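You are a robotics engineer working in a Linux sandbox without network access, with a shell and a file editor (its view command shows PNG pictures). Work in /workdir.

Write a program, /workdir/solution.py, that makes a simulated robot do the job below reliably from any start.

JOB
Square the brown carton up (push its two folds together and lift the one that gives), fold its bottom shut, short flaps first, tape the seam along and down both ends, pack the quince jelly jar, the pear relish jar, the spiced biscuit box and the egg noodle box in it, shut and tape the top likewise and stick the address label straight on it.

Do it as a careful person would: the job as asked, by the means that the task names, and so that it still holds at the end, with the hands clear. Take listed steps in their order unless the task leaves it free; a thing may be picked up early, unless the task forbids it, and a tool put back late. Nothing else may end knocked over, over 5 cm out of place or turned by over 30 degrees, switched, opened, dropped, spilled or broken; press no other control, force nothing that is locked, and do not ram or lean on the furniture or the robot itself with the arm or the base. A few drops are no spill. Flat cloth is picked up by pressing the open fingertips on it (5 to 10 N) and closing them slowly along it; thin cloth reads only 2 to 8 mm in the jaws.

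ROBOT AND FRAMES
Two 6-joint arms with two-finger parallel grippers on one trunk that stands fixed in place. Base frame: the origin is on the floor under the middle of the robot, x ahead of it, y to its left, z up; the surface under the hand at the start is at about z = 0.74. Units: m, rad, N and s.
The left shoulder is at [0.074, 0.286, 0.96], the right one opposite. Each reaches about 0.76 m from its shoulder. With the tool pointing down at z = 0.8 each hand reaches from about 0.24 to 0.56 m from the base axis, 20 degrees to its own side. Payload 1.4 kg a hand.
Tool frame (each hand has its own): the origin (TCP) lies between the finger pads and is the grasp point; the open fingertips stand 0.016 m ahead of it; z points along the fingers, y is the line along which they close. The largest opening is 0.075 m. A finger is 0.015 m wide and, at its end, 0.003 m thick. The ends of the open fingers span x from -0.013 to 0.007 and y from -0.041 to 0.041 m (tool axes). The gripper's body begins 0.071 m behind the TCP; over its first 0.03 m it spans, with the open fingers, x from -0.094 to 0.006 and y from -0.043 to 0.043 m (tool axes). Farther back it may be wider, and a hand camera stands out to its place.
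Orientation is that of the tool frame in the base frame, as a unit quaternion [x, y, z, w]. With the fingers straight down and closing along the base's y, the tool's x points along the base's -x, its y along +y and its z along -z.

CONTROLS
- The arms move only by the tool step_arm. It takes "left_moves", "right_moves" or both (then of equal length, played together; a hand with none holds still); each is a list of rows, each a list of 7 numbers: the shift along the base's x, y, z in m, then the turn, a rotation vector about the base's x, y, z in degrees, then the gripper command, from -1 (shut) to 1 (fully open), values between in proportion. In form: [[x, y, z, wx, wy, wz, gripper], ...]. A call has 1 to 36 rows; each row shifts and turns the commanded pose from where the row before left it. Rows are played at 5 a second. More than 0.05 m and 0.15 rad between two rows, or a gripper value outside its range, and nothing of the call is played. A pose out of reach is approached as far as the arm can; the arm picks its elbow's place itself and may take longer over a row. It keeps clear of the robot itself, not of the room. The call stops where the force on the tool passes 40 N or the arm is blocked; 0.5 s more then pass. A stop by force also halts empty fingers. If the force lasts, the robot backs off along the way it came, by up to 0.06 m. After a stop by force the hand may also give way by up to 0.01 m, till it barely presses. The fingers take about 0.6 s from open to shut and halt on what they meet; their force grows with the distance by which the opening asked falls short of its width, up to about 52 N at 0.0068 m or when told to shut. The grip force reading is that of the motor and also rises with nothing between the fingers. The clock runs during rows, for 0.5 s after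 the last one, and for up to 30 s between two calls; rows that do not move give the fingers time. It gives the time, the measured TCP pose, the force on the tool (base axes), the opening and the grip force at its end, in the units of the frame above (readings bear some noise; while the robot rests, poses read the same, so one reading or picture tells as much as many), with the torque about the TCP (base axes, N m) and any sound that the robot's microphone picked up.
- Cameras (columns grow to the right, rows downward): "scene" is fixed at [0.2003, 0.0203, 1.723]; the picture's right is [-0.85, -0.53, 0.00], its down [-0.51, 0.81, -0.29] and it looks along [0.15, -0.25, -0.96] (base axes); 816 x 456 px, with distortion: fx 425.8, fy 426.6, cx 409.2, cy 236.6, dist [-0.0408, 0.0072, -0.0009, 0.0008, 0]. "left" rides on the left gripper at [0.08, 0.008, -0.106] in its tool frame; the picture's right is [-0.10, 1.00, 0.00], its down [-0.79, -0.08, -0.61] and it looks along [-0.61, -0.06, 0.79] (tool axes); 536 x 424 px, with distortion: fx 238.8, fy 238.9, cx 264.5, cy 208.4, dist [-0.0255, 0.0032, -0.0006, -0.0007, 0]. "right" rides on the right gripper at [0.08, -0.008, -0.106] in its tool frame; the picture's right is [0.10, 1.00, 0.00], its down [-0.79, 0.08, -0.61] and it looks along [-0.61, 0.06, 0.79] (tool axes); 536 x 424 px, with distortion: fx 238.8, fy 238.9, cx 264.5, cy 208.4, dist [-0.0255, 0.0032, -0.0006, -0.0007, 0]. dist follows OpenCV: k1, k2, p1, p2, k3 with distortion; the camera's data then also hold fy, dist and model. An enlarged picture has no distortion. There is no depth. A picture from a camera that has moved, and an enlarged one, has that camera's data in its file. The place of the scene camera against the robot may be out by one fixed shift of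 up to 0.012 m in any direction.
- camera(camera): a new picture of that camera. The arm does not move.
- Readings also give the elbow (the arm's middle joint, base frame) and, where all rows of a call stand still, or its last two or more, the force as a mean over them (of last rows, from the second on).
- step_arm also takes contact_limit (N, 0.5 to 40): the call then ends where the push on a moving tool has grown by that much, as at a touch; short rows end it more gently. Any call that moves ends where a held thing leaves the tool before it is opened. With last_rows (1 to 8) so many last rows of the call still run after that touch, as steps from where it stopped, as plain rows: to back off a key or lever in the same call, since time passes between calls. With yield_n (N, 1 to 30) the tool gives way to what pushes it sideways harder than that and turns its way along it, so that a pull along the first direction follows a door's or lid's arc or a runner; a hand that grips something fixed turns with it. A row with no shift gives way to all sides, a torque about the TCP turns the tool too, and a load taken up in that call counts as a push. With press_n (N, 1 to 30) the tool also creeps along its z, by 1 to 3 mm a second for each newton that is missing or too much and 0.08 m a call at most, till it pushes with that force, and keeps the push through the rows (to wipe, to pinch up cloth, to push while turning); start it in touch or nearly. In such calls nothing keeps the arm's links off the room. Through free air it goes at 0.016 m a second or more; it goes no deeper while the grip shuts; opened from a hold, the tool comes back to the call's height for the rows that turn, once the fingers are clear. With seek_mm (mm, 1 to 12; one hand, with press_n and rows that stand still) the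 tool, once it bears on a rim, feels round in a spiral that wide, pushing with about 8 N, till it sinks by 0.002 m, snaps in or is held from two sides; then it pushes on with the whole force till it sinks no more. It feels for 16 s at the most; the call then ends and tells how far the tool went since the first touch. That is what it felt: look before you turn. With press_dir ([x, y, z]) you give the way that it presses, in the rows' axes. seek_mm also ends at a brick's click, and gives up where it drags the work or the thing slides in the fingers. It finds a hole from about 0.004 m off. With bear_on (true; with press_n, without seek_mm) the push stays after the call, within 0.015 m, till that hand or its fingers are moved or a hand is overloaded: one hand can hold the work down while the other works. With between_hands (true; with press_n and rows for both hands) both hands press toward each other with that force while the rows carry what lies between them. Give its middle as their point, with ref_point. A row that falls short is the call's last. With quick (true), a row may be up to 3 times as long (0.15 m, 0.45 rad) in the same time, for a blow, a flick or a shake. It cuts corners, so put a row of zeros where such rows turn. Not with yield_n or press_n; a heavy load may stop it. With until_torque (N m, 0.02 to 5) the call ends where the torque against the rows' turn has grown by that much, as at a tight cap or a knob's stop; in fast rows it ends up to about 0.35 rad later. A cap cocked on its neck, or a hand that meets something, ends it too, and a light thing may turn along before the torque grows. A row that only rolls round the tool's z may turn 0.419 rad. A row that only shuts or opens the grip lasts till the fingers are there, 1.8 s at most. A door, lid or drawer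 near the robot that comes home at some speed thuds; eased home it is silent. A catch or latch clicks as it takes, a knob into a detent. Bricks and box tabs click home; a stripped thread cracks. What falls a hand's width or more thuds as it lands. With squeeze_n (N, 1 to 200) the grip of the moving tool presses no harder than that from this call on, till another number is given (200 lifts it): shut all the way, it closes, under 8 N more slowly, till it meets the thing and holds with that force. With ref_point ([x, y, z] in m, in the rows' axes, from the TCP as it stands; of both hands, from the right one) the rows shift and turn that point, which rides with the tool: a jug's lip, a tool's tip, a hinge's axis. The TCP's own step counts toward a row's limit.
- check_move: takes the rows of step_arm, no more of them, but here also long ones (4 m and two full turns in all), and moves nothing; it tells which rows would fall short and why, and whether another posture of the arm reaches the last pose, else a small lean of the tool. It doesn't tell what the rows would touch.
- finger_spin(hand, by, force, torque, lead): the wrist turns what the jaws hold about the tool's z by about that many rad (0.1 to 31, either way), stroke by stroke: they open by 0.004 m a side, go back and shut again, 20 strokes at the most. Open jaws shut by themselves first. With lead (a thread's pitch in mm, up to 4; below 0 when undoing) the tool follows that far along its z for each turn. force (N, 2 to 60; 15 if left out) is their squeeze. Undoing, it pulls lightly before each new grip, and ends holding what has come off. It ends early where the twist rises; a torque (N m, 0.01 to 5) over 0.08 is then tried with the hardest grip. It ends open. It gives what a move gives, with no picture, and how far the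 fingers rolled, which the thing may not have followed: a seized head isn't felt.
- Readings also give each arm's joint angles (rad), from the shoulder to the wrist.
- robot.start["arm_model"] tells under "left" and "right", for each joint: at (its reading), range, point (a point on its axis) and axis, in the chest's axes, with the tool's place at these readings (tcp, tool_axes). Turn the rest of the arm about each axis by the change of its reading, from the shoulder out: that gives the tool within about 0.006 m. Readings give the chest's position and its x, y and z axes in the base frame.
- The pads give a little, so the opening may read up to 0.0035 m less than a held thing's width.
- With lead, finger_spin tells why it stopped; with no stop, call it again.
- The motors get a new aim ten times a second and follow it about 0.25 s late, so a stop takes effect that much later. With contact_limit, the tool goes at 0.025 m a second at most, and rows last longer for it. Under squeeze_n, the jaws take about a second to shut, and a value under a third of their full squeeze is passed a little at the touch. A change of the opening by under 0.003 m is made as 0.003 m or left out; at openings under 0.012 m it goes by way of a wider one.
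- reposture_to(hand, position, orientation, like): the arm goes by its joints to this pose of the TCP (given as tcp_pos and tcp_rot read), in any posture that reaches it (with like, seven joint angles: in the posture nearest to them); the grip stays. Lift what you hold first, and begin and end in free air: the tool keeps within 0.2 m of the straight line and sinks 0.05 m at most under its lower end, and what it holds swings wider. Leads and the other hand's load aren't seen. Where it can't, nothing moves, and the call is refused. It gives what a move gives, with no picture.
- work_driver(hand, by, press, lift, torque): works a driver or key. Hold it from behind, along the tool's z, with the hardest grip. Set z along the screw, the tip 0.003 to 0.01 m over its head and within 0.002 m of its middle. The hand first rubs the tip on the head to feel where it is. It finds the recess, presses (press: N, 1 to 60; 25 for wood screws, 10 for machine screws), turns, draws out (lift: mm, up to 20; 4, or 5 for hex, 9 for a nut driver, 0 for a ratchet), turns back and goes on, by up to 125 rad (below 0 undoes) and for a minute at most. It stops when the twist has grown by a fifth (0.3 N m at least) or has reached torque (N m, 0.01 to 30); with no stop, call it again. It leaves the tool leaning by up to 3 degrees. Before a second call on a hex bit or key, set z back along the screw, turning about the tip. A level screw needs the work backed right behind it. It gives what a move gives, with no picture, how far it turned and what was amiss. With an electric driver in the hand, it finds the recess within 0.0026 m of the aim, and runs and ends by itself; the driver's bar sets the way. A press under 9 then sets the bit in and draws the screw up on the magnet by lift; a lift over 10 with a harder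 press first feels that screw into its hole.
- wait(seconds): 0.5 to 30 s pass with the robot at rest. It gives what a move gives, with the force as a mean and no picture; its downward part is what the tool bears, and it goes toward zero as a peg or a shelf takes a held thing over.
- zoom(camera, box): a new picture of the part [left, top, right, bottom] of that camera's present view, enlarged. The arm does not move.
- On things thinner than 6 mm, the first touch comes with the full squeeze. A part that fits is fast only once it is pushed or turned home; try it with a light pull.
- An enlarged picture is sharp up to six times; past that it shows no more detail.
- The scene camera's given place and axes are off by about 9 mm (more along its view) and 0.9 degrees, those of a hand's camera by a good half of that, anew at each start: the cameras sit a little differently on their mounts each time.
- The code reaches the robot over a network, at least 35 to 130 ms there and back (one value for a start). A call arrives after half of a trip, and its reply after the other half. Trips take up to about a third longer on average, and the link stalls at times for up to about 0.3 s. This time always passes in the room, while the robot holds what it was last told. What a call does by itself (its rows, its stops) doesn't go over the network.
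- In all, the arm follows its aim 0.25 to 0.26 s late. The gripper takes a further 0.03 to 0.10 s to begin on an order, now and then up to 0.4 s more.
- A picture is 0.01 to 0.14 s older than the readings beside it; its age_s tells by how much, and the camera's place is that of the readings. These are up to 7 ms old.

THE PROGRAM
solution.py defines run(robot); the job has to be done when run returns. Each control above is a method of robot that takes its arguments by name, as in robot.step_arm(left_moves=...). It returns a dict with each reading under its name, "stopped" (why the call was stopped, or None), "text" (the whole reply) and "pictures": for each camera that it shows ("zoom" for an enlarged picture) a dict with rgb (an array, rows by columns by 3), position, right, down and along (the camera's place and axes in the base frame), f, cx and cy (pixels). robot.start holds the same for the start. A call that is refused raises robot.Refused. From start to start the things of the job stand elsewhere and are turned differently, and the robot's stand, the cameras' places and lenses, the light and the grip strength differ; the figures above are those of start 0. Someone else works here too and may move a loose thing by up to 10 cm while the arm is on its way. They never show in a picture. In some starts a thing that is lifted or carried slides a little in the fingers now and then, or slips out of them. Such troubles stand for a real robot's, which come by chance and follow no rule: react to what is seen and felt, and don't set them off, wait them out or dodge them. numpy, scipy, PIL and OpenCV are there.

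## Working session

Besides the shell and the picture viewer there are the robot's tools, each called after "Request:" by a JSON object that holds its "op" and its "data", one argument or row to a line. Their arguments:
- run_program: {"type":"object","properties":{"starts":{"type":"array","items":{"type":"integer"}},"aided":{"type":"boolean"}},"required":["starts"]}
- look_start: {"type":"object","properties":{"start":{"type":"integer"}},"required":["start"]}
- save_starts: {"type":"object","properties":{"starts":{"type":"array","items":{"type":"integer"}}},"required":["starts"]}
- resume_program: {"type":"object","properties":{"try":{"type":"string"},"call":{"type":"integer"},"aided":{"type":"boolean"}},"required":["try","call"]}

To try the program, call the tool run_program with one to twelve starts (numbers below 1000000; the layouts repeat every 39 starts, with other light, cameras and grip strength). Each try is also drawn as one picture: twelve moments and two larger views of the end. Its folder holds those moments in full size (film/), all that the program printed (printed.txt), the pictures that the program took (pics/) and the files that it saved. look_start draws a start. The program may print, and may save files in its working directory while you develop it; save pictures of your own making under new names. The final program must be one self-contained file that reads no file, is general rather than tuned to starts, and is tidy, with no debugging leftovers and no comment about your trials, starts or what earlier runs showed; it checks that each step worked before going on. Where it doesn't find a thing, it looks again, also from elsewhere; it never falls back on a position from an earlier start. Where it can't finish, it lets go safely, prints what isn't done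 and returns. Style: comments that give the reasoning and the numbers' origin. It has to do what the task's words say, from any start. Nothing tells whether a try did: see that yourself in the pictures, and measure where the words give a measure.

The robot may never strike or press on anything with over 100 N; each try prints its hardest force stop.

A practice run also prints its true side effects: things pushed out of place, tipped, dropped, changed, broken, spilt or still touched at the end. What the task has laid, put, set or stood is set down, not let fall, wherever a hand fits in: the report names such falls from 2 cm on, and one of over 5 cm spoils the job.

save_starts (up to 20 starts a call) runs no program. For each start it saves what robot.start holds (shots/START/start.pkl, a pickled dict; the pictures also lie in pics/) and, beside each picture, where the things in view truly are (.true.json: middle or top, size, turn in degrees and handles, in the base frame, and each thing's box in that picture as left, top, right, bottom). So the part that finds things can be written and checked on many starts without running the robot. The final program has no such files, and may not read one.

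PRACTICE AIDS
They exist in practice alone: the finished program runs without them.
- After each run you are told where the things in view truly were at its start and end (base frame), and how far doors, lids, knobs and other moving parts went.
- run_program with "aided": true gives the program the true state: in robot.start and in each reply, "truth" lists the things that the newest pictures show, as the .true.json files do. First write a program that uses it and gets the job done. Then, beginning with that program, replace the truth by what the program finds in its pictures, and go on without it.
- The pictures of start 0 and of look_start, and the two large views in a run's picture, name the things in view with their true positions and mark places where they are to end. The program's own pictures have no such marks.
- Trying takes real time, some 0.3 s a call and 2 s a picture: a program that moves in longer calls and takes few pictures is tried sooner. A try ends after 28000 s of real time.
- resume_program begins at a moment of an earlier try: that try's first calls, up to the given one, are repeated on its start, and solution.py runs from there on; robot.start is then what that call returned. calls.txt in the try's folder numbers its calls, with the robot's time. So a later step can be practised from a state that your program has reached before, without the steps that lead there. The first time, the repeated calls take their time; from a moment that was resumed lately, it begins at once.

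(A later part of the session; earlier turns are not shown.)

```bash
cd /workdir; cat src/d_space.py src/e_sight.py
```

```text
# ---------------------------------------------------------------- keeping clear
# The arms are covered with balls (rows of x, y, z, radius) and the room with boxes.

class Box:
    """A block, as an obstacle and as a part of what the cameras look for; paint is its colour."""

    def __init__(self, pose, size, paint=None):
        self.pose, self.half, self.paint = pose, np.asarray(size, float) / 2, paint

    def beyond(self, points):
        return np.abs(points) - self.half

    def gaps(self, balls):
        beyond = self.beyond((balls[:, :3] - self.pose.p) @ self.pose.R)
        return np.linalg.norm(np.maximum(beyond, 0), axis=1) + np.minimum(beyond.max(1), 0) - balls[:, 3]

    def corners(self):
        return self.pose @ (self.half * [[x, y, z] for x in (-1, 1) for y in (-1, 1) for z in (-1, 1)])

    def balls(self):
        """Balls that about fill it."""
        radius = max(0.012, self.half.min())
        spans = np.maximum(self.half - radius, 0)
        grid = np.stack(np.meshgrid(*(np.linspace(-s, s, 1 + math.ceil(s / radius) * 2) for s in spans)), -1).reshape(-1, 3)
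        grid = grid[self.beyond(grid)[:, 0] < 1e-4 - min(radius, self.half[0])]
        return np.column_stack([self.pose @ grid, np.full(len(grid), radius)])

    def edges(self, eye, spacing):
        """Points on the edges, as shares of the half sizes, and the edges' directions."""
        points, along = [], []
        for k in range(3):
            count = int(2 * self.half[k] / spacing)
            for a, b in ((1, 1), (1, -1), (-1, 1), (-1, -1)):
                points += [np.roll([(2 * i + 1) / count - 1, a, b], k) for i in range(count)]
                along += [self.pose.R[:, k]] * count
        return np.array(points), np.array(along)

    def spans(self, eye, rays):
        """Where rays enter and leave each pair of faces, and the normals where they enter."""
        sign = np.copysign(1, rays)
        normals = -sign[:, :, None] * np.eye(3)
        return (-sign * self.half - eye) / (rays + 1e-12), (sign * self.half - eye) / (rays + 1e-12), normals

    def cast(self, eye, rays):
        """How far unit rays go till they meet it (9 m if they do not), and its normal there."""
        enter, leave, normals = self.spans(self.pose.inv() @ eye, rays @ self.pose.R)
        depth = enter.max(1)
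        return (np.where((depth < leave.min(1)) & (depth > 0), depth, 9),
                normals[np.arange(len(rays)), enter.argmax(1)] @ self.pose.R.T)


class Can(Box):
    """A cylinder about its z axis."""

    def __init__(self, pose, radius, height, paint=None):
        super().__init__(pose, (2 * radius, 2 * radius, height), paint)

    def beyond(self, points):
        return np.column_stack([np.hypot(points[:, 0], points[:, 1]), np.abs(points[:, 2])]) - self.half[1:]

    def edges(self, eye, spacing):
        eye = self.pose.inv() @ eye
        graze = math.acos(min(1, self.half[0] / math.hypot(eye[0], eye[1])))
        count = int(2 * self.half[2] / spacing)
        rims = [(a, z, 0) for z in (-1, 1) for a in np.arange(0, 2 * math.pi, spacing / self.half[0])]
        sides = [(math.atan2(eye[1], eye[0]) + a, (2 * i + 1) / count - 1, 1)
                 for a in (-graze, graze) for i in range(count)]
        angle, z, upright = np.array(rims + sides).T
        along = np.column_stack([-np.sin(angle) * (1 - upright), np.cos(angle) * (1 - upright), upright])
        return np.column_stack([np.cos(angle), np.sin(angle), z]), along @ self.pose.R.T

    def spans(self, eye, rays):
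        enter, leave, normals = super().spans(eye, rays)
        flat = (rays[:, :2] ** 2).sum(1) + 1e-12
        middle = -rays[:, :2] @ eye[:2] / flat
        square = middle ** 2 - (eye[:2] @ eye[:2] - self.half[0] ** 2) / flat
        half = np.copysign(np.sqrt(np.abs(square)), square)
        enter[:, :2], leave[:, :2] = (middle - half)[:, None], (middle + half)[:, None]
        normals[:, 0] = (eye + enter[:, :1] * rays) * (1, 1, 0) / self.half[0]
        return enter, leave, normals


TABLE_TOP = Box(Pose((0.7, 0, TABLE - 0.05)), (1.05, 3, 0.1))
CHEST = Box(Pose((0, 0, 0.85)), (0.33, 0.8, 0.14))  # with the margin that check_move shows round it


def string_of(start, end, radius, count):
    return np.column_stack([np.linspace(start, end, count), np.full(count, radius)])


def placed(pose, balls):
    return np.column_stack([pose @ balls[:, :3], balls[:, 3]])


# A finger is a flat triangle, straight along x = 0.006: its z, how far it spans toward -x, and
# half its thickness. The inner face is at y = 0.
FINGER = np.vstack([string_of((0.006 - half, half, z), (half - span, half, z), half, 2 + int(span / 0.018))
                    for z, span, half in ((0.0145, 0.008, 0.0015), (0.007, 0.014, 0.002), (0, 0.02, 0.0025),
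                                          (-0.01, 0.029, 0.004), (-0.02, 0.038, 0.005), (-0.03, 0.049, 0.007),
                                          (-0.042, 0.062, 0.009), (-0.063, 0.096, 0.0125))])
PALM = np.vstack([string_of((-0.082, y, -0.085), (-0.008, y, -0.085), 0.016, 5) for y in (-0.03, 0, 0.03)]
                 + [string_of((-0.044, 0, -0.11), (-0.044, 0, -0.14), 0.032, 2), [[-0.083, 0, -0.103, 0.017]],
                    string_of((0, 0, -0.125), (0.06, 0, -0.125), 0.011, 4), [[0.085, 0, -0.12, 0.021]]])


def hand_balls(width):
    finger = FINGER + (0, width / 2, 0, 0)
    return np.vstack([finger, finger * (1, -1, 1, 1), PALM])


def arm_balls(arm, q, width=None):
    """Balls round the hand, what it holds, the wrist and the forearm; and round the upper arm."""
    points, spins, tool = chain(arm.side, q)
    hand = placed(tool, np.vstack([hand_balls(arm.grip if width is None else width), arm.held]))
    wrist = string_of(points[4] - 0.03 * spins[4], points[4] + 0.03 * spins[4], 0.036, 3)
    return (np.vstack([hand, wrist, string_of(points[3], points[2], 0.05, 6)]),
            string_of(points[1], points[2], 0.05, 6))


def ball_gap(these, those):
    return (np.linalg.norm(these[:, None, :3] - those[:, :3], axis=2) - these[:, 3:] - those[:, 3]).min()


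def clearance(arm, q, boxes, others=None, width=None, touched=()):
    """The least gap between the arm and the boxes, its own upper arm and the balls others.

    The fingertips may meet the boxes touched; from there on the gap has to open like a cone."""
    balls, upper = arm_balls(arm, q, width)
    gaps = [box.gaps(balls).min() for box in boxes] + [ball_gap(balls[:-6], upper) + 0.02]
    if others is not None:
        near = others[np.linalg.norm(others[:, :3] - balls[0, :3], axis=1) < 0.6]
        gaps += [ball_gap(balls, near) - 0.01] if len(near) else []
    behind = np.ones(len(balls))
    behind[:2 * len(FINGER)] = np.tile(TIP[2] - FINGER[:, 2], 2)
    gaps += [(box.gaps(balls) * np.maximum(1, 0.07 / behind))[behind > 0.02].min() for box in touched]
    return min(gaps)


def find_way(arm, start, end, boxes, others, margin=0.03):
    """Joint-space corners of a free way from start to end (RRT-Connect, then shortened).

    It keeps the margin off everything, less only as it nears an end that is itself closer."""
    reach = vec(0.45, 0.4, 0.35, 0.22, 0.18, 0.1 + 0.15 * bool(len(arm.held)))  # m of travel per rad
    ends = [(q, clearance(arm, q, boxes, others) - 0.003) for q in (start, end)]

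    def free(q):
        wanted = min([margin] + [gap + 5 * margin * norm((q - at) * reach) for at, gap in ends])
        return clearance(arm, q, boxes, others) >= wanted

    def open_between(a, b):
        count = 1 + int(norm((b - a) * reach) / 0.015)
        return all(free(a + (b - a) * k / count) for k in sorted(range(1, count + 1), key=lambda k: -(k & -k)))

    if open_between(start, end):
        return [start, end]
    chance = np.random.default_rng(int(1e6 * abs(start.sum())))
    trees = [[[start]], [[end]]]
    for attempt in range(500):
        mine, theirs = trees[attempt % 2], trees[1 - attempt % 2]
        aim = start + (end - start) * chance.random() + chance.normal(size=6) * chance.uniform(0.03, 0.2) / reach
        aim = np.clip(aim, RANGE[:, 0] + arm.offset + (0, 0, 0.4, 0, 0, 0), RANGE[:, 1] + arm.offset)
        branch = min(mine, key=lambda b: norm((b[-1] - aim) * reach))
        new = branch[-1] + (aim - branch[-1]) * min(1, 0.12 / norm((aim - branch[-1]) * reach))
        if not open_between(branch[-1], new):
            continue
        mine.append(branch + [new])
        meeting = min(theirs, key=lambda b: norm((b[-1] - new) * reach))
        if open_between(new, meeting[-1]):
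            way = (mine[-1] + meeting[::-1])[::-1 if attempt % 2 else 1]
            short = [0]
            while short[-1] < len(way) - 1:
                short.append(next((k for k in range(len(way) - 1, short[-1] + 1, -1)
                                   if open_between(way[short[-1]], way[k])), short[-1] + 1))
            return [way[k] for k in short]
    if margin > 0.005:
        return find_way(arm, start, end, boxes, others, margin / 2.5)
    raise Trouble(f"the {arm.name} arm finds no free way")


# ---------------------------------------------------------------- seeing
# Every thing has a model of boxes and cans. It is first sought by its colour in a map of the
# table, and its edges are then fitted to those in the pictures of any or all of the cameras.

def tints(rgb):
    """ln(red / green), ln(blue / green) and ln(green); shade changes little but the last."""
    red, green, blue = np.moveaxis(np.log(rgb.astype(np.float32) + 8), -1, 0)
    return np.stack([red - green, blue - green, green], -1)


# Ranges of the three tints, wide enough for sun, shade and the cameras' colour casts.
PAINTS = {
    "table": ((-0.3, 0.07), (-0.45, -0.07), (3.2, 5.6)),
    "tan": ((0.09, 0.75), (-0.95, -0.2), (3.0, 9)),
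    "jar": ((0.05, 9), (-9, -0.65), (0, 9)),
    "red": ((0.85, 9), (-9, 0.1), (0, 9)),
    "card": ((-0.02, 0.2), (-0.28, 0.1), (4.4, 9)),
    "lid": ((-0.04, 0.7), (-9, 0.04), (2.5, 9)),
    "teal": ((-9, -0.35), (-0.55, 0.2), (2.4, 9)),
    "purple": ((0.2, 9), (0.3, 9), (0, 9)),
    "blue": ((-1.2, -0.02), (0.08, 9), (2.9, 9)),
    "orange": ((0.04, 1.2), (-9, -0.12), (3.0, 9)),
    "white": ((-0.08, 0.16), (-0.18, 0.15), (5.0, 9)),
    "black": ((-0.2, 0.3), (-0.3, 0.3), (0, 4.65)),
}


def painted(colours, paint):
    """How surely (0 to 1) tints are of a paint."""
    if paint == "not table":
        return 1 - painted(colours, "table")
    low, high = np.array(PAINTS[paint], np.float32).T
    inside = np.minimum(colours - low, high - colours) / np.float32([0.05, 0.08, 0.3])
    return np.clip(0.5 + inside, 0, 1).prod(-1)


def colours_at(view, pixels):
    return tints(cv2.remap(view.rgb, pixels.astype(np.float32), None, cv2.INTER_LINEAR, borderMode=cv2.BORDER_REPLICATE))


def visible(view, points, others=()):
    """Which points are in the picture and hidden neither by an arm nor by the shapes others."""
    pixels = view.project(points)
    shown = ((pixels > 2) & (pixels < np.subtract(view.size, 3))).all(1)
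    away = points[shown] - view.pose.p
    depth = np.linalg.norm(away, axis=1)
    rays = away / depth[:, None]
    to_balls = view.blockers[:, :3] - view.pose.p
    along = rays @ to_balls.T
    free = ~((along > 0) & (along < depth[:, None])
             & ((to_balls ** 2).sum(1) - along ** 2 < view.blockers[:, 3] ** 2)).any(1)
    for shape in others:
        free &= shape.cast(view.pose.p, rays)[0] > depth - 0.006
    shown[shown] = free & (rays @ view.pose.R[:, 2] > 0.3)
    return shown


CELL = 0.005
MAP = np.stack(np.meshgrid(np.arange(0.1, 0.95, CELL), np.arange(-0.95, 0.55, CELL), indexing="ij"), -1)


def colour_map(views, paints, height):
    """For each cell of the map, at a height, the share of the views that show one of the paints."""
    points = np.dstack([MAP, np.full(MAP.shape[:2], height)])
    total, count = np.zeros(MAP.shape[:2]), np.full(MAP.shape[:2], 0.3)
    for view in views:
        shown = visible(view, points[::2, ::2].reshape(-1, 3)).reshape(points[::2, ::2].shape[:2])
        shown = np.kron(shown, np.ones((2, 2)))[:len(MAP), :MAP.shape[1]] * (1 if view.arm else 2)
        colours = colours_at(view, view.project(points))
        total += shown * np.max([painted(colours, paint) for paint in paints], 0)
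        count += shown
    return (total / count).astype(np.float32)


def patches(shares, size, yaws, near=None, reach=9, count=4):
    """The (x, y, yaw) at which a rectangle best covers a patch of a map and nothing around it."""
    cells = np.arange(-int(norm(size) / 2 / CELL) - 5, int(norm(size) / 2 / CELL) + 6) * CELL
    grid = np.stack(np.meshgrid(cells, cells, indexing="ij"), -1)
    scores = []
    for yaw in yaws:
        beyond = (np.abs(grid @ rot(Z, yaw)[:2, :2]) - np.divide(size, 2)).max(-1)
        inside, ring = beyond < 0, (beyond > 0.004) & (beyond < 0.022)
        scores.append(cv2.filter2D(shares, -1, inside / inside.sum() - 0.7 * ring / ring.sum()))
    scores, found = np.array(scores), []
    if near is not None:
        scores[:, np.linalg.norm(MAP - near[:2], axis=-1) > reach] = -9
    for _ in range(count):
        k, i, j = np.unravel_index(scores.argmax(), scores.shape)
        if scores[k, i, j] > 0.15:
            found.append(vec(*MAP[i, j], yaws[k]))
        scores[:, np.linalg.norm(MAP - MAP[i, j], axis=-1) < min(0.04, 0.8 * min(size))] = -9
    return found


def border(shares, width, nearest, farthest):
    """The (x, y, yaw) of the line, about along y, behind which the shares rise the most, and by how much."""
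    grid = np.stack(np.meshgrid(np.arange(-0.08, 0.081, CELL), np.arange(-width / 2, width / 2, CELL), indexing="ij"), -1)
    found = []
    for yaw in np.arange(-6, 6.1, 0.5):
        behind = grid @ vec(cos(yaw), sin(yaw))
        kernel = np.clip(behind / CELL, -1, 1) * (np.abs(behind) < 0.02)
        rise = cv2.filter2D(shares, -1, 2 * kernel / np.abs(kernel).sum(), borderType=cv2.BORDER_CONSTANT)
        rise[(MAP[..., 0] < nearest) | (MAP[..., 0] > farthest)] = 0
        found.append(((*MAP.reshape(-1, 2)[rise.argmax()], yaw), rise.max()))
    return max(found, key=lambda f: f[1])


class Outline:
    """The edges of a model that one view can show, and the picture's edges across each of them."""

    STEP = 0.0005

    def __init__(self, view, shapes, others, spacing):
        self.view, eye = view, view.pose.p
        edges = [shape.edges(eye, spacing) for shape in shapes]
        self.shares = [shares for shares, _ in edges]
        points, along = self.place(shapes), np.vstack([along for _, along in edges])
        depth = np.linalg.norm(points - eye, axis=1)
        side = np.cross((points - eye) / depth[:, None], along)
        length = np.linalg.norm(side, axis=1)
        side /= length[:, None] + 1e-9
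        # A ray on either side of an edge tells if it is an outline, a crease, or hidden.
        hits = []
        for sign in (-1, 1):
            rays = (points + 0.0005 * sign * side - eye) / depth[:, None]
            depths, normals = map(np.array, zip(*(shape.cast(eye, rays) for shape in shapes)))
            first, each = depths.argmin(0), np.arange(len(rays))
            hits.append((depths[first, each] - depth, normals[first, each], first))
        (gap_a, normal_a, part_a), (gap_b, normal_b, part_b) = hits
        paints = np.array([shape.paint or "" for shape in shapes])
        smooth = ((np.maximum(gap_a, gap_b) < 0.007) & ((normal_a * normal_b).sum(1) > 0.9)
                  & (paints[part_a] == paints[part_b]))
        paints = paints[np.where(gap_a < gap_b, part_a, part_b)]
        self.kept = ((np.abs(np.minimum(gap_a, gap_b)) < 0.007) & ~smooth & (length > 0.25) & (paints != "")
                     & visible(view, points, others))
        rim = np.maximum(gap_a, gap_b) > 1
        self.side = (side * np.where(gap_a < gap_b, 1, -1)[:, None])[self.kept]
        self.points, self.along, self.paints, self.rim = (a[self.kept] for a in (points, along, paints, rim))
        self.weights = np.where(rim, 1, 0.5)[self.kept] * length[self.kept]
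        self.pixel = float(np.median(depth)) / view.f

    def place(self, shapes):
        return np.vstack([shape.pose @ (shares * shape.half) for shape, shares in zip(shapes, self.shares)])

    def profiles(self, reach, blur):
        """For each point, how well an edge of the picture fits at each offset across the outline."""
        view, count = self.view, round(reach / self.STEP)
        pixels = view.project(self.points)
        across = (view.project(self.points + self.STEP * self.side) - pixels)[:, None] * np.arange(-count, count + 1)[:, None]
        colours = np.mean([colours_at(view, view.project(self.points + slide * self.along)[:, None] + across)
                           for slide in (-0.002, -0.0007, 0.0007, 0.002)], 0)
        half = max(1, round(self.pixel / self.STEP))
        change = np.roll(colours, half, 1) - np.roll(colours, -half, 1)
        strength = cv2.blur((change ** 2 * np.float32([3, 3, 1])).sum(-1), (half | 1, 1))
        peaks = (strength >= np.roll(strength, 1, 1)) & (strength > np.roll(strength, -1, 1))
        peaks[:, :half + 1] = peaks[:, -half - 1:] = False
        own = np.zeros(strength.shape, np.float32)
        for paint in set(self.paints):
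            own[self.paints == paint] = painted(colours[self.paints == paint], paint)
        inner, outer = np.roll(own, 2 * half + 1, 1), np.roll(own, -2 * half - 1, 1)
        fitting = peaks * strength / (strength + 0.02) * (0.15 + 0.85 * inner) * (1 - 0.35 * outer * self.rim[:, None])
        width = math.hypot(blur, 0.6 * self.pixel) / self.STEP
        bell = np.exp(-0.5 * (np.arange(-int(3 * width), int(3 * width) + 1) / width) ** 2)
        spread = fitting * 0
        for offset, height in enumerate(bell, -int(3 * width)):
            spread = np.maximum(spread, height * np.roll(fitting, offset, 1))
        return spread


class Fit:
    """The values at which model(values), a list of shapes, best fits the views' edges.

    spread is how far each value may be from the guess. quality is the share of the model's
    visible edges that were found, and doubt how far each value could still be out."""

    def __init__(self, model, guess, spread, views, others=(), spacing=0.008):
        guess, spread = np.array(guess, float), np.array(spread, float)
        self.values, self.quality, self.doubt = guess, 0.0, spread
        chance = np.random.default_rng(0)
        for share, blur in ((1, 0.003), (0.35, 0.0016), (0.12, 0.0009)):
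            shapes = model(self.values)
            self.outlines = [o for o in (Outline(view, shapes, others, spacing) for view in views) if len(o.points) > 5]
            if not self.outlines:
                return
            nudged = [model(self.values + 0.01 * step) for step in np.diag(spread)]
            slopes = np.vstack([np.transpose([((o.place(n)[o.kept] - o.points) * o.side).sum(1) / 0.01 for n in nudged])
                                for o in self.outlines])
            reach = min(0.07, 0.007 + 2.2 * share * np.linalg.norm(slopes, axis=1).max())
            profiles = np.vstack([o.profiles(reach, blur) for o in self.outlines])
            weights = np.concatenate([o.weights / math.sqrt(1 + o.pixel / 0.001) for o in self.outlines])
            length, weights = weights.sum() * spacing, weights / weights.sum()
            rows, so_far = np.arange(len(profiles)), (self.values - guess) / spread

            def found(steps):
                columns = np.rint(steps @ slopes.T / Outline.STEP).astype(int) + profiles.shape[1] // 2
                return profiles[rows, np.clip(columns, 0, profiles.shape[1] - 1)]

            # Random search, narrowing on the best few; a slight pull keeps unseen values at the guess.
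            steps = chance.normal(size=(int(2500 * share), len(guess))) * share
            steps[0] = 0
            for scale in share * 0.6 * 0.68 ** np.arange(9):
                scores = found(steps) @ weights - 0.003 * ((steps + so_far) ** 2).sum(1)
                best = steps[np.argsort(-scores)[:12]]
                jitter = chance.normal(size=(30, 12, len(guess))) * (chance.random((30, 12, len(guess))) < 0.55)
                steps = np.vstack([best, *(best + scale * jitter)])
            self.values = self.values + best[0] * spread
        support = found(best[:1])[0] * weights
        self.quality = float(support.sum())
        # Each 3 cm of edge that was found counts as one measurement good to 1.5 mm.
        knowledge = (slopes.T * support) @ slopes * length / 0.03 / 0.0015 ** 2
        self.doubt = spread * np.sqrt(np.diag(np.linalg.inv(knowledge + np.eye(len(guess)))))
```

```bash
cd /workdir; cat src/f_things.py src/g_shop.py
```

```text
# ---------------------------------------------------------------- the things on the table
# Sizes are measured in calibrated pictures. Each thing's frame lies under its middle.

def level(x, y, yaw, z=0.0):
    return Pose((x, y, z), rot(Z, yaw))


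def moved(pose, shapes):
    copies = [copy.copy(shape) for shape in shapes]
    for shape in copies:
        shape.pose = pose @ shape.pose
    return copies


def block(size, paint, x=0.0, y=0.0, z=0.0):
    return Box(Pose((x, y, z + size[2] / 2)), size, paint)


def can(radius, height, paint, x=0.0, y=0.0, z=0.0):
    return Can(Pose((x, y, z + height / 2)), radius, height, paint)


class Thing:
    """A rigid thing standing on a level. It looks the same after a turn by period.

    patch tells how to seek it in a colour map: paints, height, size and the patch's middle."""

    def __init__(self, name, parts, patch, floor=BOARD, period=180, weight=0.0, middle=(0, 0, 0.03)):
        self.name, self.parts, self.patch, self.floor, self.period = name, parts, patch, floor, period
        self.weight, self.middle = weight, vec(*middle)
        self.pose = None

    @property
    def balls(self):
        return np.vstack([part.balls() for part in self.parts if part.half.min() > 0.002])

    @property
    def shapes(self):
        return [] if self.pose is None else moved(self.pose, self.parts)

    @property
    def place(self):
        return vec(*self.pose.p[:2], heading(self.pose.R[:, 0]))

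    def model(self, values):
        return moved(level(*values, self.floor), self.parts)

    def fit(self, views, guess, others=(), spread=(0.012, 0.012, 8)):
        return Fit(self.model, guess, spread, views, others, spacing=max(0.005, max(self.patch[2]) / 30))

    def seek(self, views, others=(), near=None, reach=9):
        """The best fit among the places where its colours are, or None."""
        paints, height, size, *offset = self.patch
        yaws = np.arange(0, 180, 10) if self.period else [0]
        shares = colour_map(views, paints, self.floor + height)
        cells = np.column_stack([MAP.reshape(-1, 2), np.tile((self.floor + height / 2, 0), (shares.size, 1))])
        for shape in others:
            shares[shape.gaps(cells).reshape(shares.shape) < -0.001] = 0
        fits = []
        for x, y, yaw in patches(shares, size, yaws, near, reach):
            for turned in range(0, max(self.period, 1), 180):
                at = level(x, y, yaw + turned) @ -vec(*(offset or (0, 0)), 0)
                fits.append(self.fit(views, (*at[:2], yaw + turned), others))
        fits = [fit for fit in fits if all(shape.gaps(vec(*fit.values[:2], self.floor + height / 2, 0)[None]) > -0.002
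                                           for shape in others)]
        return max(fits, key=lambda fit: fit.quality, default=None)

    def put(self, fit):
        """Of the turns that look alike, it keeps the one nearest to what it had."""
        x, y, yaw = fit.values
        before = yaw if self.pose is None else self.place[2]
        self.pose = level(x, y, before + wrap(yaw - before, self.period) if self.period else 0, self.floor)


def jar():
    return Thing("a jar", [can(0.0245, 0.052, "jar"), can(0.0232, 0.0095, "lid", z=0.0585)],
                 (("jar", "red"), 0.047, (0.045, 0.045)), period=0, weight=1.6)


def packet(name, size, paint):
    return Thing(name, [block(size, paint)], ((paint,), size[2] - 0.011, size[:2]), weight=0.8)


def slab(name, size):
    return Thing(name, [block(size, "tan")], (("not table",), size[2], size[:2]), floor=TABLE)


# The tape gun lies on its side; x runs along its handle toward the roller.
ROLLER = vec(0.1425, -0.052, 0.029)
HUB = (0.03, 0.01)
GUN = [block((0.12, 0.024, 0.028), "blue", -0.094, -0.0175, 0.015), can(0.0535, 0.047, "orange", *HUB, 0.005),
       can(0.036, 0.002, "blue", *HUB, 0.052), can(0.01, 0.051, "black", *ROLLER[:2], 0.003),
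       block((0.05, 0.04, 0.047), None, 0.12, -0.018, 0.005)]

# The label lies on its feeder and overhangs it toward -x.
LABEL = vec(0.114, 0.076, 0.0002)
FEEDER = [block((0.1065, 0.118, 0.073), "black", 0.031), block(LABEL, "white", z=0.0745)]

# The instruction card is a tent of two sheets, with its origin under the middle of its front edge.
CARD = [Box(Pose((0.0965 + 0.048 * side, 0, 0.1325), rot(Y, -20 * side)), (0.003, 0.44, 0.282)) for side in (-1, 1)]

# The carton: half its length and half its width between the creases, and its walls' height.
LONG, WIDE, DEEP = 0.095, 0.0675, 0.101
SHEET, FLAP = 0.0035, 0.0685
SIDES = "left", "right", "near", "far"


class Carton:
    """Its pose lies in the middle of the rim that is worked on, with x along the long walls to
    the right and z out of that end. skew (degrees) shifts the far wall to the right. folds are
    that end's flap angles, from 0 (open) to 90 (shut); floored says that the other end is shut."""

    def __init__(self, pose, skew=0.0, floored=False):
        self.pose, self.skew, self.floored = pose, skew, floored
        self.folds = dict.fromkeys(SIDES, 0.0)

    def but(self, **changes):
        """A copy with other flap angles (by side), pose, skew or floored."""
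        other = copy.copy(self)
        other.folds = {side: changes.pop(side, angle) for side, angle in self.folds.items()}
        other.__dict__.update(changes)
        return other

    @property
    def across(self):
        """The direction of the short walls in its own axes."""
        return vec(sin(self.skew), cos(self.skew), 0)

    def flap(self, side, angle=None):
        """A flap's frame: on its crease, with y out of its outer face and z along it."""
        angle = self.folds[side] if angle is None else angle
        sign = 1 if side in ("right", "far") else -1
        if side in ("left", "right"):
            # The short flaps are creased lower by the sheet's thickness, to lie under the long ones.
            middle, out = sign * LONG * X - 0.004 * Z, sign * cross(self.across, Z)
        else:
            middle, out = sign * WIDE * self.across, sign * Y
        along, out_now = Z * cos(angle) - out * sin(angle), out * cos(angle) + Z * sin(angle)
        return self.pose @ Pose(middle + out * SHEET / 2, np.column_stack([cross(out_now, along), out_now, along]))

    def leaf(self, side, angle=None):
        width = 2 * (WIDE if side in ("left", "right") else LONG) - 0.005
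        return Box(self.flap(side, angle) @ Pose(FLAP / 2 * Z), (width, SHEET, FLAP), "tan")

    @property
    def walls(self):
        """The walls with what is at the other end: open flaps or the floor."""
        shapes = []
        for side in SIDES:
            crease = self.flap(side, 0)
            width, height = (2 * WIDE, DEEP - 0.008) if side in ("left", "right") else (2 * LONG, DEEP)
            shapes.append(Box(crease @ Pose(-height / 2 * Z), (width, SHEET, height), "tan"))
            if not self.floored:
                shapes.append(Box(crease @ Pose(-(height + FLAP / 2) * Z), (width - 0.005, SHEET, FLAP), "tan"))
        if self.floored:
            shapes.append(Box(self.pose @ Pose((0.002 - DEEP) * Z), (2 * LONG + SHEET, 2 * WIDE + SHEET, 0.008), "tan"))
        return shapes

    def without(self, *sides):
        return self.walls + [self.leaf(side) for side in SIDES if side not in sides]

    @property
    def shapes(self):
        return self.without()

    @property
    def lying(self):
        return self.pose.R[2, 2] < 0.5

    @property
    def lowest(self):
        return min(shape.corners()[:, 2].min() for shape in self.walls)

    def resting(self, skew=None):
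        """A copy set on the table; if it lies, another skew leaves the lower wall in its place."""
        other = self.but(skew=self.skew if skew is None else skew)
        if self.lying:
            other.pose = other.pose + (self.flap("near").p - other.flap("near").p)
        other.pose = other.pose + (TABLE - other.lowest) * Z
        return other

    def varied(self, x, y, yaw, skew, *folds):
        """A copy shifted, turned about the upright, skewed and folded by so much more."""
        pose = self.pose.turned(rot(Z, yaw), self.pose @ (-DEEP / 2 * Z)) + (x, y, 0)
        other = self.but(pose=pose, **{side: self.folds[side] + more for side, more in zip(SIDES, folds)})
        return other.resting(self.skew + skew)


# ---------------------------------------------------------------- the robot at its table

def lean(azimuth, tilt, roll=0):
    """Tool axes that point tilt degrees off straight down toward an azimuth; unrolled, the camera is behind."""
    ahead = rot(Z, azimuth) @ X
    return axes(ahead * sin(tilt) - Z * cos(tilt), x=-ahead * cos(tilt) - Z * sin(tilt)) @ rot(Z, -roll)


def at_point(point, R, at):
    """The pose with axes R that brings its point at to a point of the room."""
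    return Pose(point - R @ at, R)


def foremost(R, direction, width=0.0):
    """The point of the fingers' ends (tool axes) that leads when they go in a direction."""
    corners = np.array([[x, y * (width / 2 + 0.003), TIP[2]] for x in (-0.008, 0.006) for y in (1, -1)])
    ahead = corners @ R.T @ direction
    return corners[ahead > ahead.max() - 0.0005].mean(0)


def bearing(arm, point):
    return heading(point - vec(0.06, -0.3 * arm.side, 0))


def steps(start, end, step):
    """Values after start up to end, at most step apart."""
    return np.linspace(start, end, 2 + int(abs(end - start) / step))[1:]


SEEN = 0.3  # share of its edges from which a thing counts as found; chance fits stay below it


class Shop:
    """The robot and what it knows of the things before it."""

    def __init__(self, robot):
        self.rig = Rig(robot)
        self.left, self.right = self.rig.arms
        self.goods = [packet("the biscuit box", (0.075, 0.048, 0.056), "teal"),
                      packet("the noodle box", (0.06, 0.044, 0.066), "purple"), jar(), jar()]
        self.feeder = Thing("the label feeder", FEEDER, (("white",), 0.075, LABEL[:2]), period=360)
        self.gun = Thing("the tape gun", GUN, (("blue",), 0.045, (0.12, 0.035), -0.094, -0.0175), period=360,
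                         weight=5.4, middle=(0.005, 0, 0.029))
        self.card = Thing("the card", CARD, None)
        self.board = slab("the parts board", (0.21, 0.33, 0.008))
        self.gun_board = slab("the tape gun's board", (0.15, 0.33, 0.008))
        self.things = [*self.goods, self.feeder, self.gun, self.card, self.board, self.gun_board]
        self.carton = self.edge = self.gun_home = self.label_plan = None
        self.maybe = []  # the states that the carton may be left in, should the present step break off

    def room(self, *without):
        """The shapes of all things but the carton and those named."""
        return [shape for thing in self.things if thing not in without for shape in thing.shapes]

    def all(self, *without):
        return self.room(*without) + (self.carton.shapes if self.carton else [])

    def other(self, arm):
        return self.left if arm is self.right else self.right

    def mate(self, arm, pose=None, width=None):
        """Balls round the other arm, as it stands or with its hand in a pose."""
        other = self.other(arm)
        return np.vstack(arm_balls(other, other.goal if pose is None else other.solve(pose), width))

    def floor_under(self, place):
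        spot = vec(*place[:2], TABLE + 0.004, 0)[None]
        return BOARD if min(board.shapes[0].gaps(spot) for board in (self.board, self.gun_board)) < 0 else TABLE

    # ---- moving

    def rank(self, arm, options, boxes=None, mate=True):
        """The score and key of the option (key, stations) that leaves the joints and the hand the most room.

        A station is a pose, the jaws' opening, and the boxes that the fingertips may touch in it.
        mate says if the other arm stays as it stands, or lists its balls station by station.
        The score is 1 or more where there is room enough, and below 0 where the hand would brush something."""
        boxes = [CHEST, *(self.room() if boxes is None else boxes)]
        mates = mate if isinstance(mate, list) else [self.mate(arm) if mate else None]
        reached = []
        for key, stations in options:
            postures = [inverse(arm.side, pose) for pose, *_ in stations]
            reached.append((min(map(arm.room, postures)), key, stations, postures))
        best = -0.6, None
        for room, key, stations, postures in sorted(reached, key=lambda r: -r[0]):
            score = 1.0 + min(room, 0.4) if room > 0.15 else 1.15 * room / 0.15
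            for q, (_, width, *touched), others in zip(postures, stations, itertools.cycle(mates)):
                if room < 0 or score <= best[0]:
                    break
                gap = clearance(arm, q, boxes, others, width, [TABLE_TOP, *touched])
                score = min(score, 1.0 + 10 * (gap - 0.012) if gap > 0.012 else gap / 0.012)
            else:
                best = max(best, (score, key), key=lambda b: b[0])
        return best

    def choose(self, arm, options, boxes=None, mate=True):
        self.score, key = self.rank(arm, options, boxes, mate)
        if key is None:
            raise Trouble(f"the {arm.name} hand has no room to work")
        return key

    def go(self, arm, goal, grip=None):
        """Take a hand through free air to a pose or to joint angles; grip is set on the way."""
        end = arm.solve(goal) if isinstance(goal, Pose) else goal
        if arm.adrift:
            self.rig.take_aim(arm)
        grip0, arm.grip = arm.grip, max(arm.grip, grip or 0)
        try:
            way = find_way(arm, arm.goal, end, [TABLE_TOP, CHEST, *self.all()], self.mate(arm))
        finally:
            arm.grip = grip0
        path = [q for a, b in zip(way, way[1:]) for q in joint_line(arm.side, a, b) + [b]]
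        self.rig.play({arm: path}, grips=None if grip is None else {arm: grip})

    def go_both(self, goal, grip):
        """Take each hand to its goal(arm); the left makes way first if it is where the right has to go."""
        if ball_gap(self.mate(self.left, goal(self.right), grip), self.mate(self.right)) < 0.03:
            self.park(self.left)
        for arm in (self.right, self.left):
            self.go(arm, goal(arm), grip)

    def back_off(self, arm):
        """Draw a hand away from what it may touch: up, back or between, whichever is the clearest."""
        boxes, others = [TABLE_TOP, CHEST, *self.all()], self.mate(arm)

        def ease(way):
            postures = [inverse(arm.side, arm.target + way * share) for share in (0.3, 0.6, 1)]
            if min(map(arm.room, postures)) < 0:
                return -9
            return sum(min(0.03, clearance(arm, q, boxes, others)) for q in postures)

        for wanted in (0.04, 0.015, 0.015, 0.015):
            back, home = -arm.target.R[:, 2], -rot(Z, bearing(arm, arm.target.p)) @ X
            way = max((0.04 * unit(way) for way in (Z, back, Z + 0.9 * back, Z + home)), key=ease)
            if ease(way) == -9 or clearance(arm, arm.goal, boxes, others) > wanted:
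                return
            self.rig.move(arm, arm.target + way, step=0.01)

    def park(self, arm):
        self.go(arm, PARKED + arm.offset)

    def face(self, arm, point, distance=0.2, turned=0):
        """Point a free hand at a place, which its camera then sees above the fingers."""
        options = []
        for azimuth in range(-40, 41, 20):
            for tilt in (15, 30, 45, 60):
                R = lean(bearing(arm, point) + turned + azimuth, tilt)
                options += [(pose, [(pose, arm.grip)]) for pose in (at_point(point, R @ rot(Z, a), distance * Z) for a in (-90, 0, 90))]
        self.go(arm, self.choose(arm, options, self.all()))

    # ---- looking

    def glance(self, point, radius):
        """Pictures of a place by each camera that has it in view; the scene's is enlarged."""
        views = []
        for arm in (None, *self.rig.arms):
            lens = self.rig.preview(arm)
            middle, depth = lens.project(point), (point - lens.pose.p) @ lens.pose.R[:, 2]
            half = radius * lens.f / max(depth, 0.05)
            if depth > 0.03 and (np.abs(middle - np.divide(lens.size, 2)) < np.divide(lens.size, 2) + half / 2).all():
                box = np.r_[np.maximum(middle - half, 0), np.minimum(middle + half, lens.size)]
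                if arm is None or depth < 0.6:
                    views.append(self.rig.look(arm, None if arm else box))
        return views

    def viewpoints(self, point, arms):
        """Pictures of a place as the cameras stand, and then more and more by the free arms."""
        views = self.glance(point, 0.2)
        yield views
        for turned in (0, -45, 45):
            for arm in arms:
                try:
                    self.face(arm, point, 0.24, turned)
                except Trouble:
                    continue
                views = views + self.glance(point, 0.2)
                yield views

    def survey(self):
        """Calibrate, and find the table's front edge and all that stands on it."""
        views = calibrate(self.rig)
        table = colour_map(views, ("table",), TABLE)
        self.edge = level(*border(table, 1.2, 0.1, 0.5)[0], TABLE)
        # The card stands beyond the boards, which are 0.33 m deep.
        line, rise = border(colour_map(views, ("card",), TABLE) - table, 0.42, self.front(0) + 0.3, self.front(0) + 0.6)
        self.card.pose = level(*line, TABLE) if rise > 0.25 else None
        flat = Thing("the carton", [block((0.325, 0.238, 0.009), "tan")], (("tan",), 0.009, (0.325, 0.238)), TABLE)
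        # Where a thing is not found in the pictures so far, the hands look over the table part by part.
        places = [(arm, vec(x, y, TABLE)) for x in (0.42, 0.6)
                  for arm, y in ((self.right, -0.55), (self.left, 0.1), (self.right, -0.2))]
        for thing in (self.feeder, self.gun, *self.goods, self.board, self.gun_board, flat):
            on_it = {self.board: [self.feeder, *self.goods], self.gun_board: [self.gun]}.get(thing)
            near = (np.mean([each.pose.p for each in on_it], 0), 0.08) if on_it else ()
            near = (self.feeder.pose.p, 0.33) if thing in self.goods else near
            while not (fit := thing.seek(views, self.room(), *near)) or fit.quality < SEEN:
                if not places:
                    raise Trouble(f"{thing.name} is not to be seen")
                arm, place = places.pop(0)
                self.face(arm, place, 0.3)
                views += self.glance(place, 0.25)
            thing.put(fit)
        # Flat, the carton lies on a long wall to the left and a short one to the right, 2 degrees from shut.
        x, y, yaw = flat.place
        pose = level(x, y, wrap(yaw + 90, 180) - 90) @ Pose(-DEEP / 2 * Y, rot(X, 90))
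        self.carton = Carton(pose, 88).resting()

    def front(self, y):
        """The x of the table's front edge."""
        return (self.edge.p @ self.edge.R[:, 0] - y * self.edge.R[1, 0]) / self.edge.R[0, 0]

    def find(self, thing, *arms):
        """Look where a thing is now, with the free arms if need be; True if it is where it was."""
        before, others = thing.place, self.all(thing)
        for views in self.viewpoints(thing.pose.p, arms):
            fit = thing.fit(views, before, others)
            if fit.quality < 1.5 * SEEN:
                sought = thing.seek(views, others, before, 0.3)
                fit = sought if sought and sought.quality > fit.quality + 0.05 else fit
            if thing.weight and thing.floor != self.floor_under(fit.values):
                thing.floor = self.floor_under(fit.values)
                fit = thing.fit(views, fit.values, others)
            self.fit = fit
            if fit.quality > SEEN and fit.doubt[:2].max() < 0.002:
                thing.put(fit)
                return norm(fit.values[:2] - before[:2]) < 0.015
        raise Trouble(f"{thing.name} is not to be seen")

    def see_held(self, arm):
        """Look how a thing lies in the jaws, in whose plane it may have slid; False if it is not there."""
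        thing, hold = arm.load, arm.hold

        def slid(values):
            return Pose((values[0], 0, values[1]), rot(Y, values[2])) @ hold

        views, arm.held = self.glance(arm.pose @ hold @ thing.middle, 0.2), arm.held[:0]
        for spread in (vec(0.003, 0.003, 3), vec(0.012, 0.01, 12)):
            fit = self.fit = Fit(lambda values: moved(arm.pose @ slid(values), thing.parts), np.zeros(3), spread, views, self.all(), 0.005)
            if fit.quality > 1.3 * SEEN:
                break
        arm.carry(thing, slid(fit.values) if fit.quality > SEEN else hold)
        return fit.quality > SEEN

    def fit_carton(self, guess, views, shift, skew, folds):
        """Fit a carton's place (within about shift), its skew and its flaps (within so many degrees)."""
        spread = [shift, shift, 400 * shift, skew] + [folds.get(side, 0.01) for side in SIDES]
        fit = Fit(lambda values: guess.varied(*values).shapes, np.zeros(8), spread, views, self.room(), 0.01)
        fit.carton = guess.varied(*fit.values)
        return fit

    def seek_carton(self, guesses, views, shift, skew, folds):
        """The fit of the first guess, unless another is clearly better. While all are poor, it looks ever farther off."""
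        ring = [0.075 * vec(cos(angle), sin(angle), 0) for angle in range(0, 360, 45)]
        best = None
        for spread, shifts, enough in ((shift, [0], 1.6), (0.02, [0], 1.5), (0.04, [0], 1.3), (0.025, ring, 0)):
            for guess, by in itertools.product(guesses, shifts):
                fit = self.fit_carton(guess.but(pose=guess.pose + by), views, spread, skew, folds)
                fit.merit = fit.quality - 0.04 * (guess is not guesses[0]) - 0.04 * (spread != shift)
                best = fit if best is None or fit.merit > best.merit else best
            if best.quality > enough * SEEN:
                break
        return best

    def see_carton(self, *arms, guesses=(), shift=0.008, skew=0.01, **folds):
        """Look how the carton is now, with the free arms if need be; it is like one of the guesses, or as it was."""
        guesses = guesses or [self.carton]
        for views in self.viewpoints(np.mean([guess.pose @ (-0.3 * DEEP * Z) for guess in guesses], 0), arms):
            fit = self.seek_carton(guesses, views, shift, skew, folds)
            if fit.quality > 1.3 * SEEN and fit.doubt[:2].max() < 0.002 and fit.doubt[2:4].max() < 1.5:
                break
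        self.fit = fit
        if fit.quality < SEEN:
            raise Trouble("the carton is not to be seen")
        self.carton = fit.carton
        return self.carton

    def carton_moved(self, *arms, **folds):
        """A last look before the carton is touched."""
        before = self.carton.pose
        return norm(self.see_carton(*arms, **folds).pose.p - before.p) > 0.008
```

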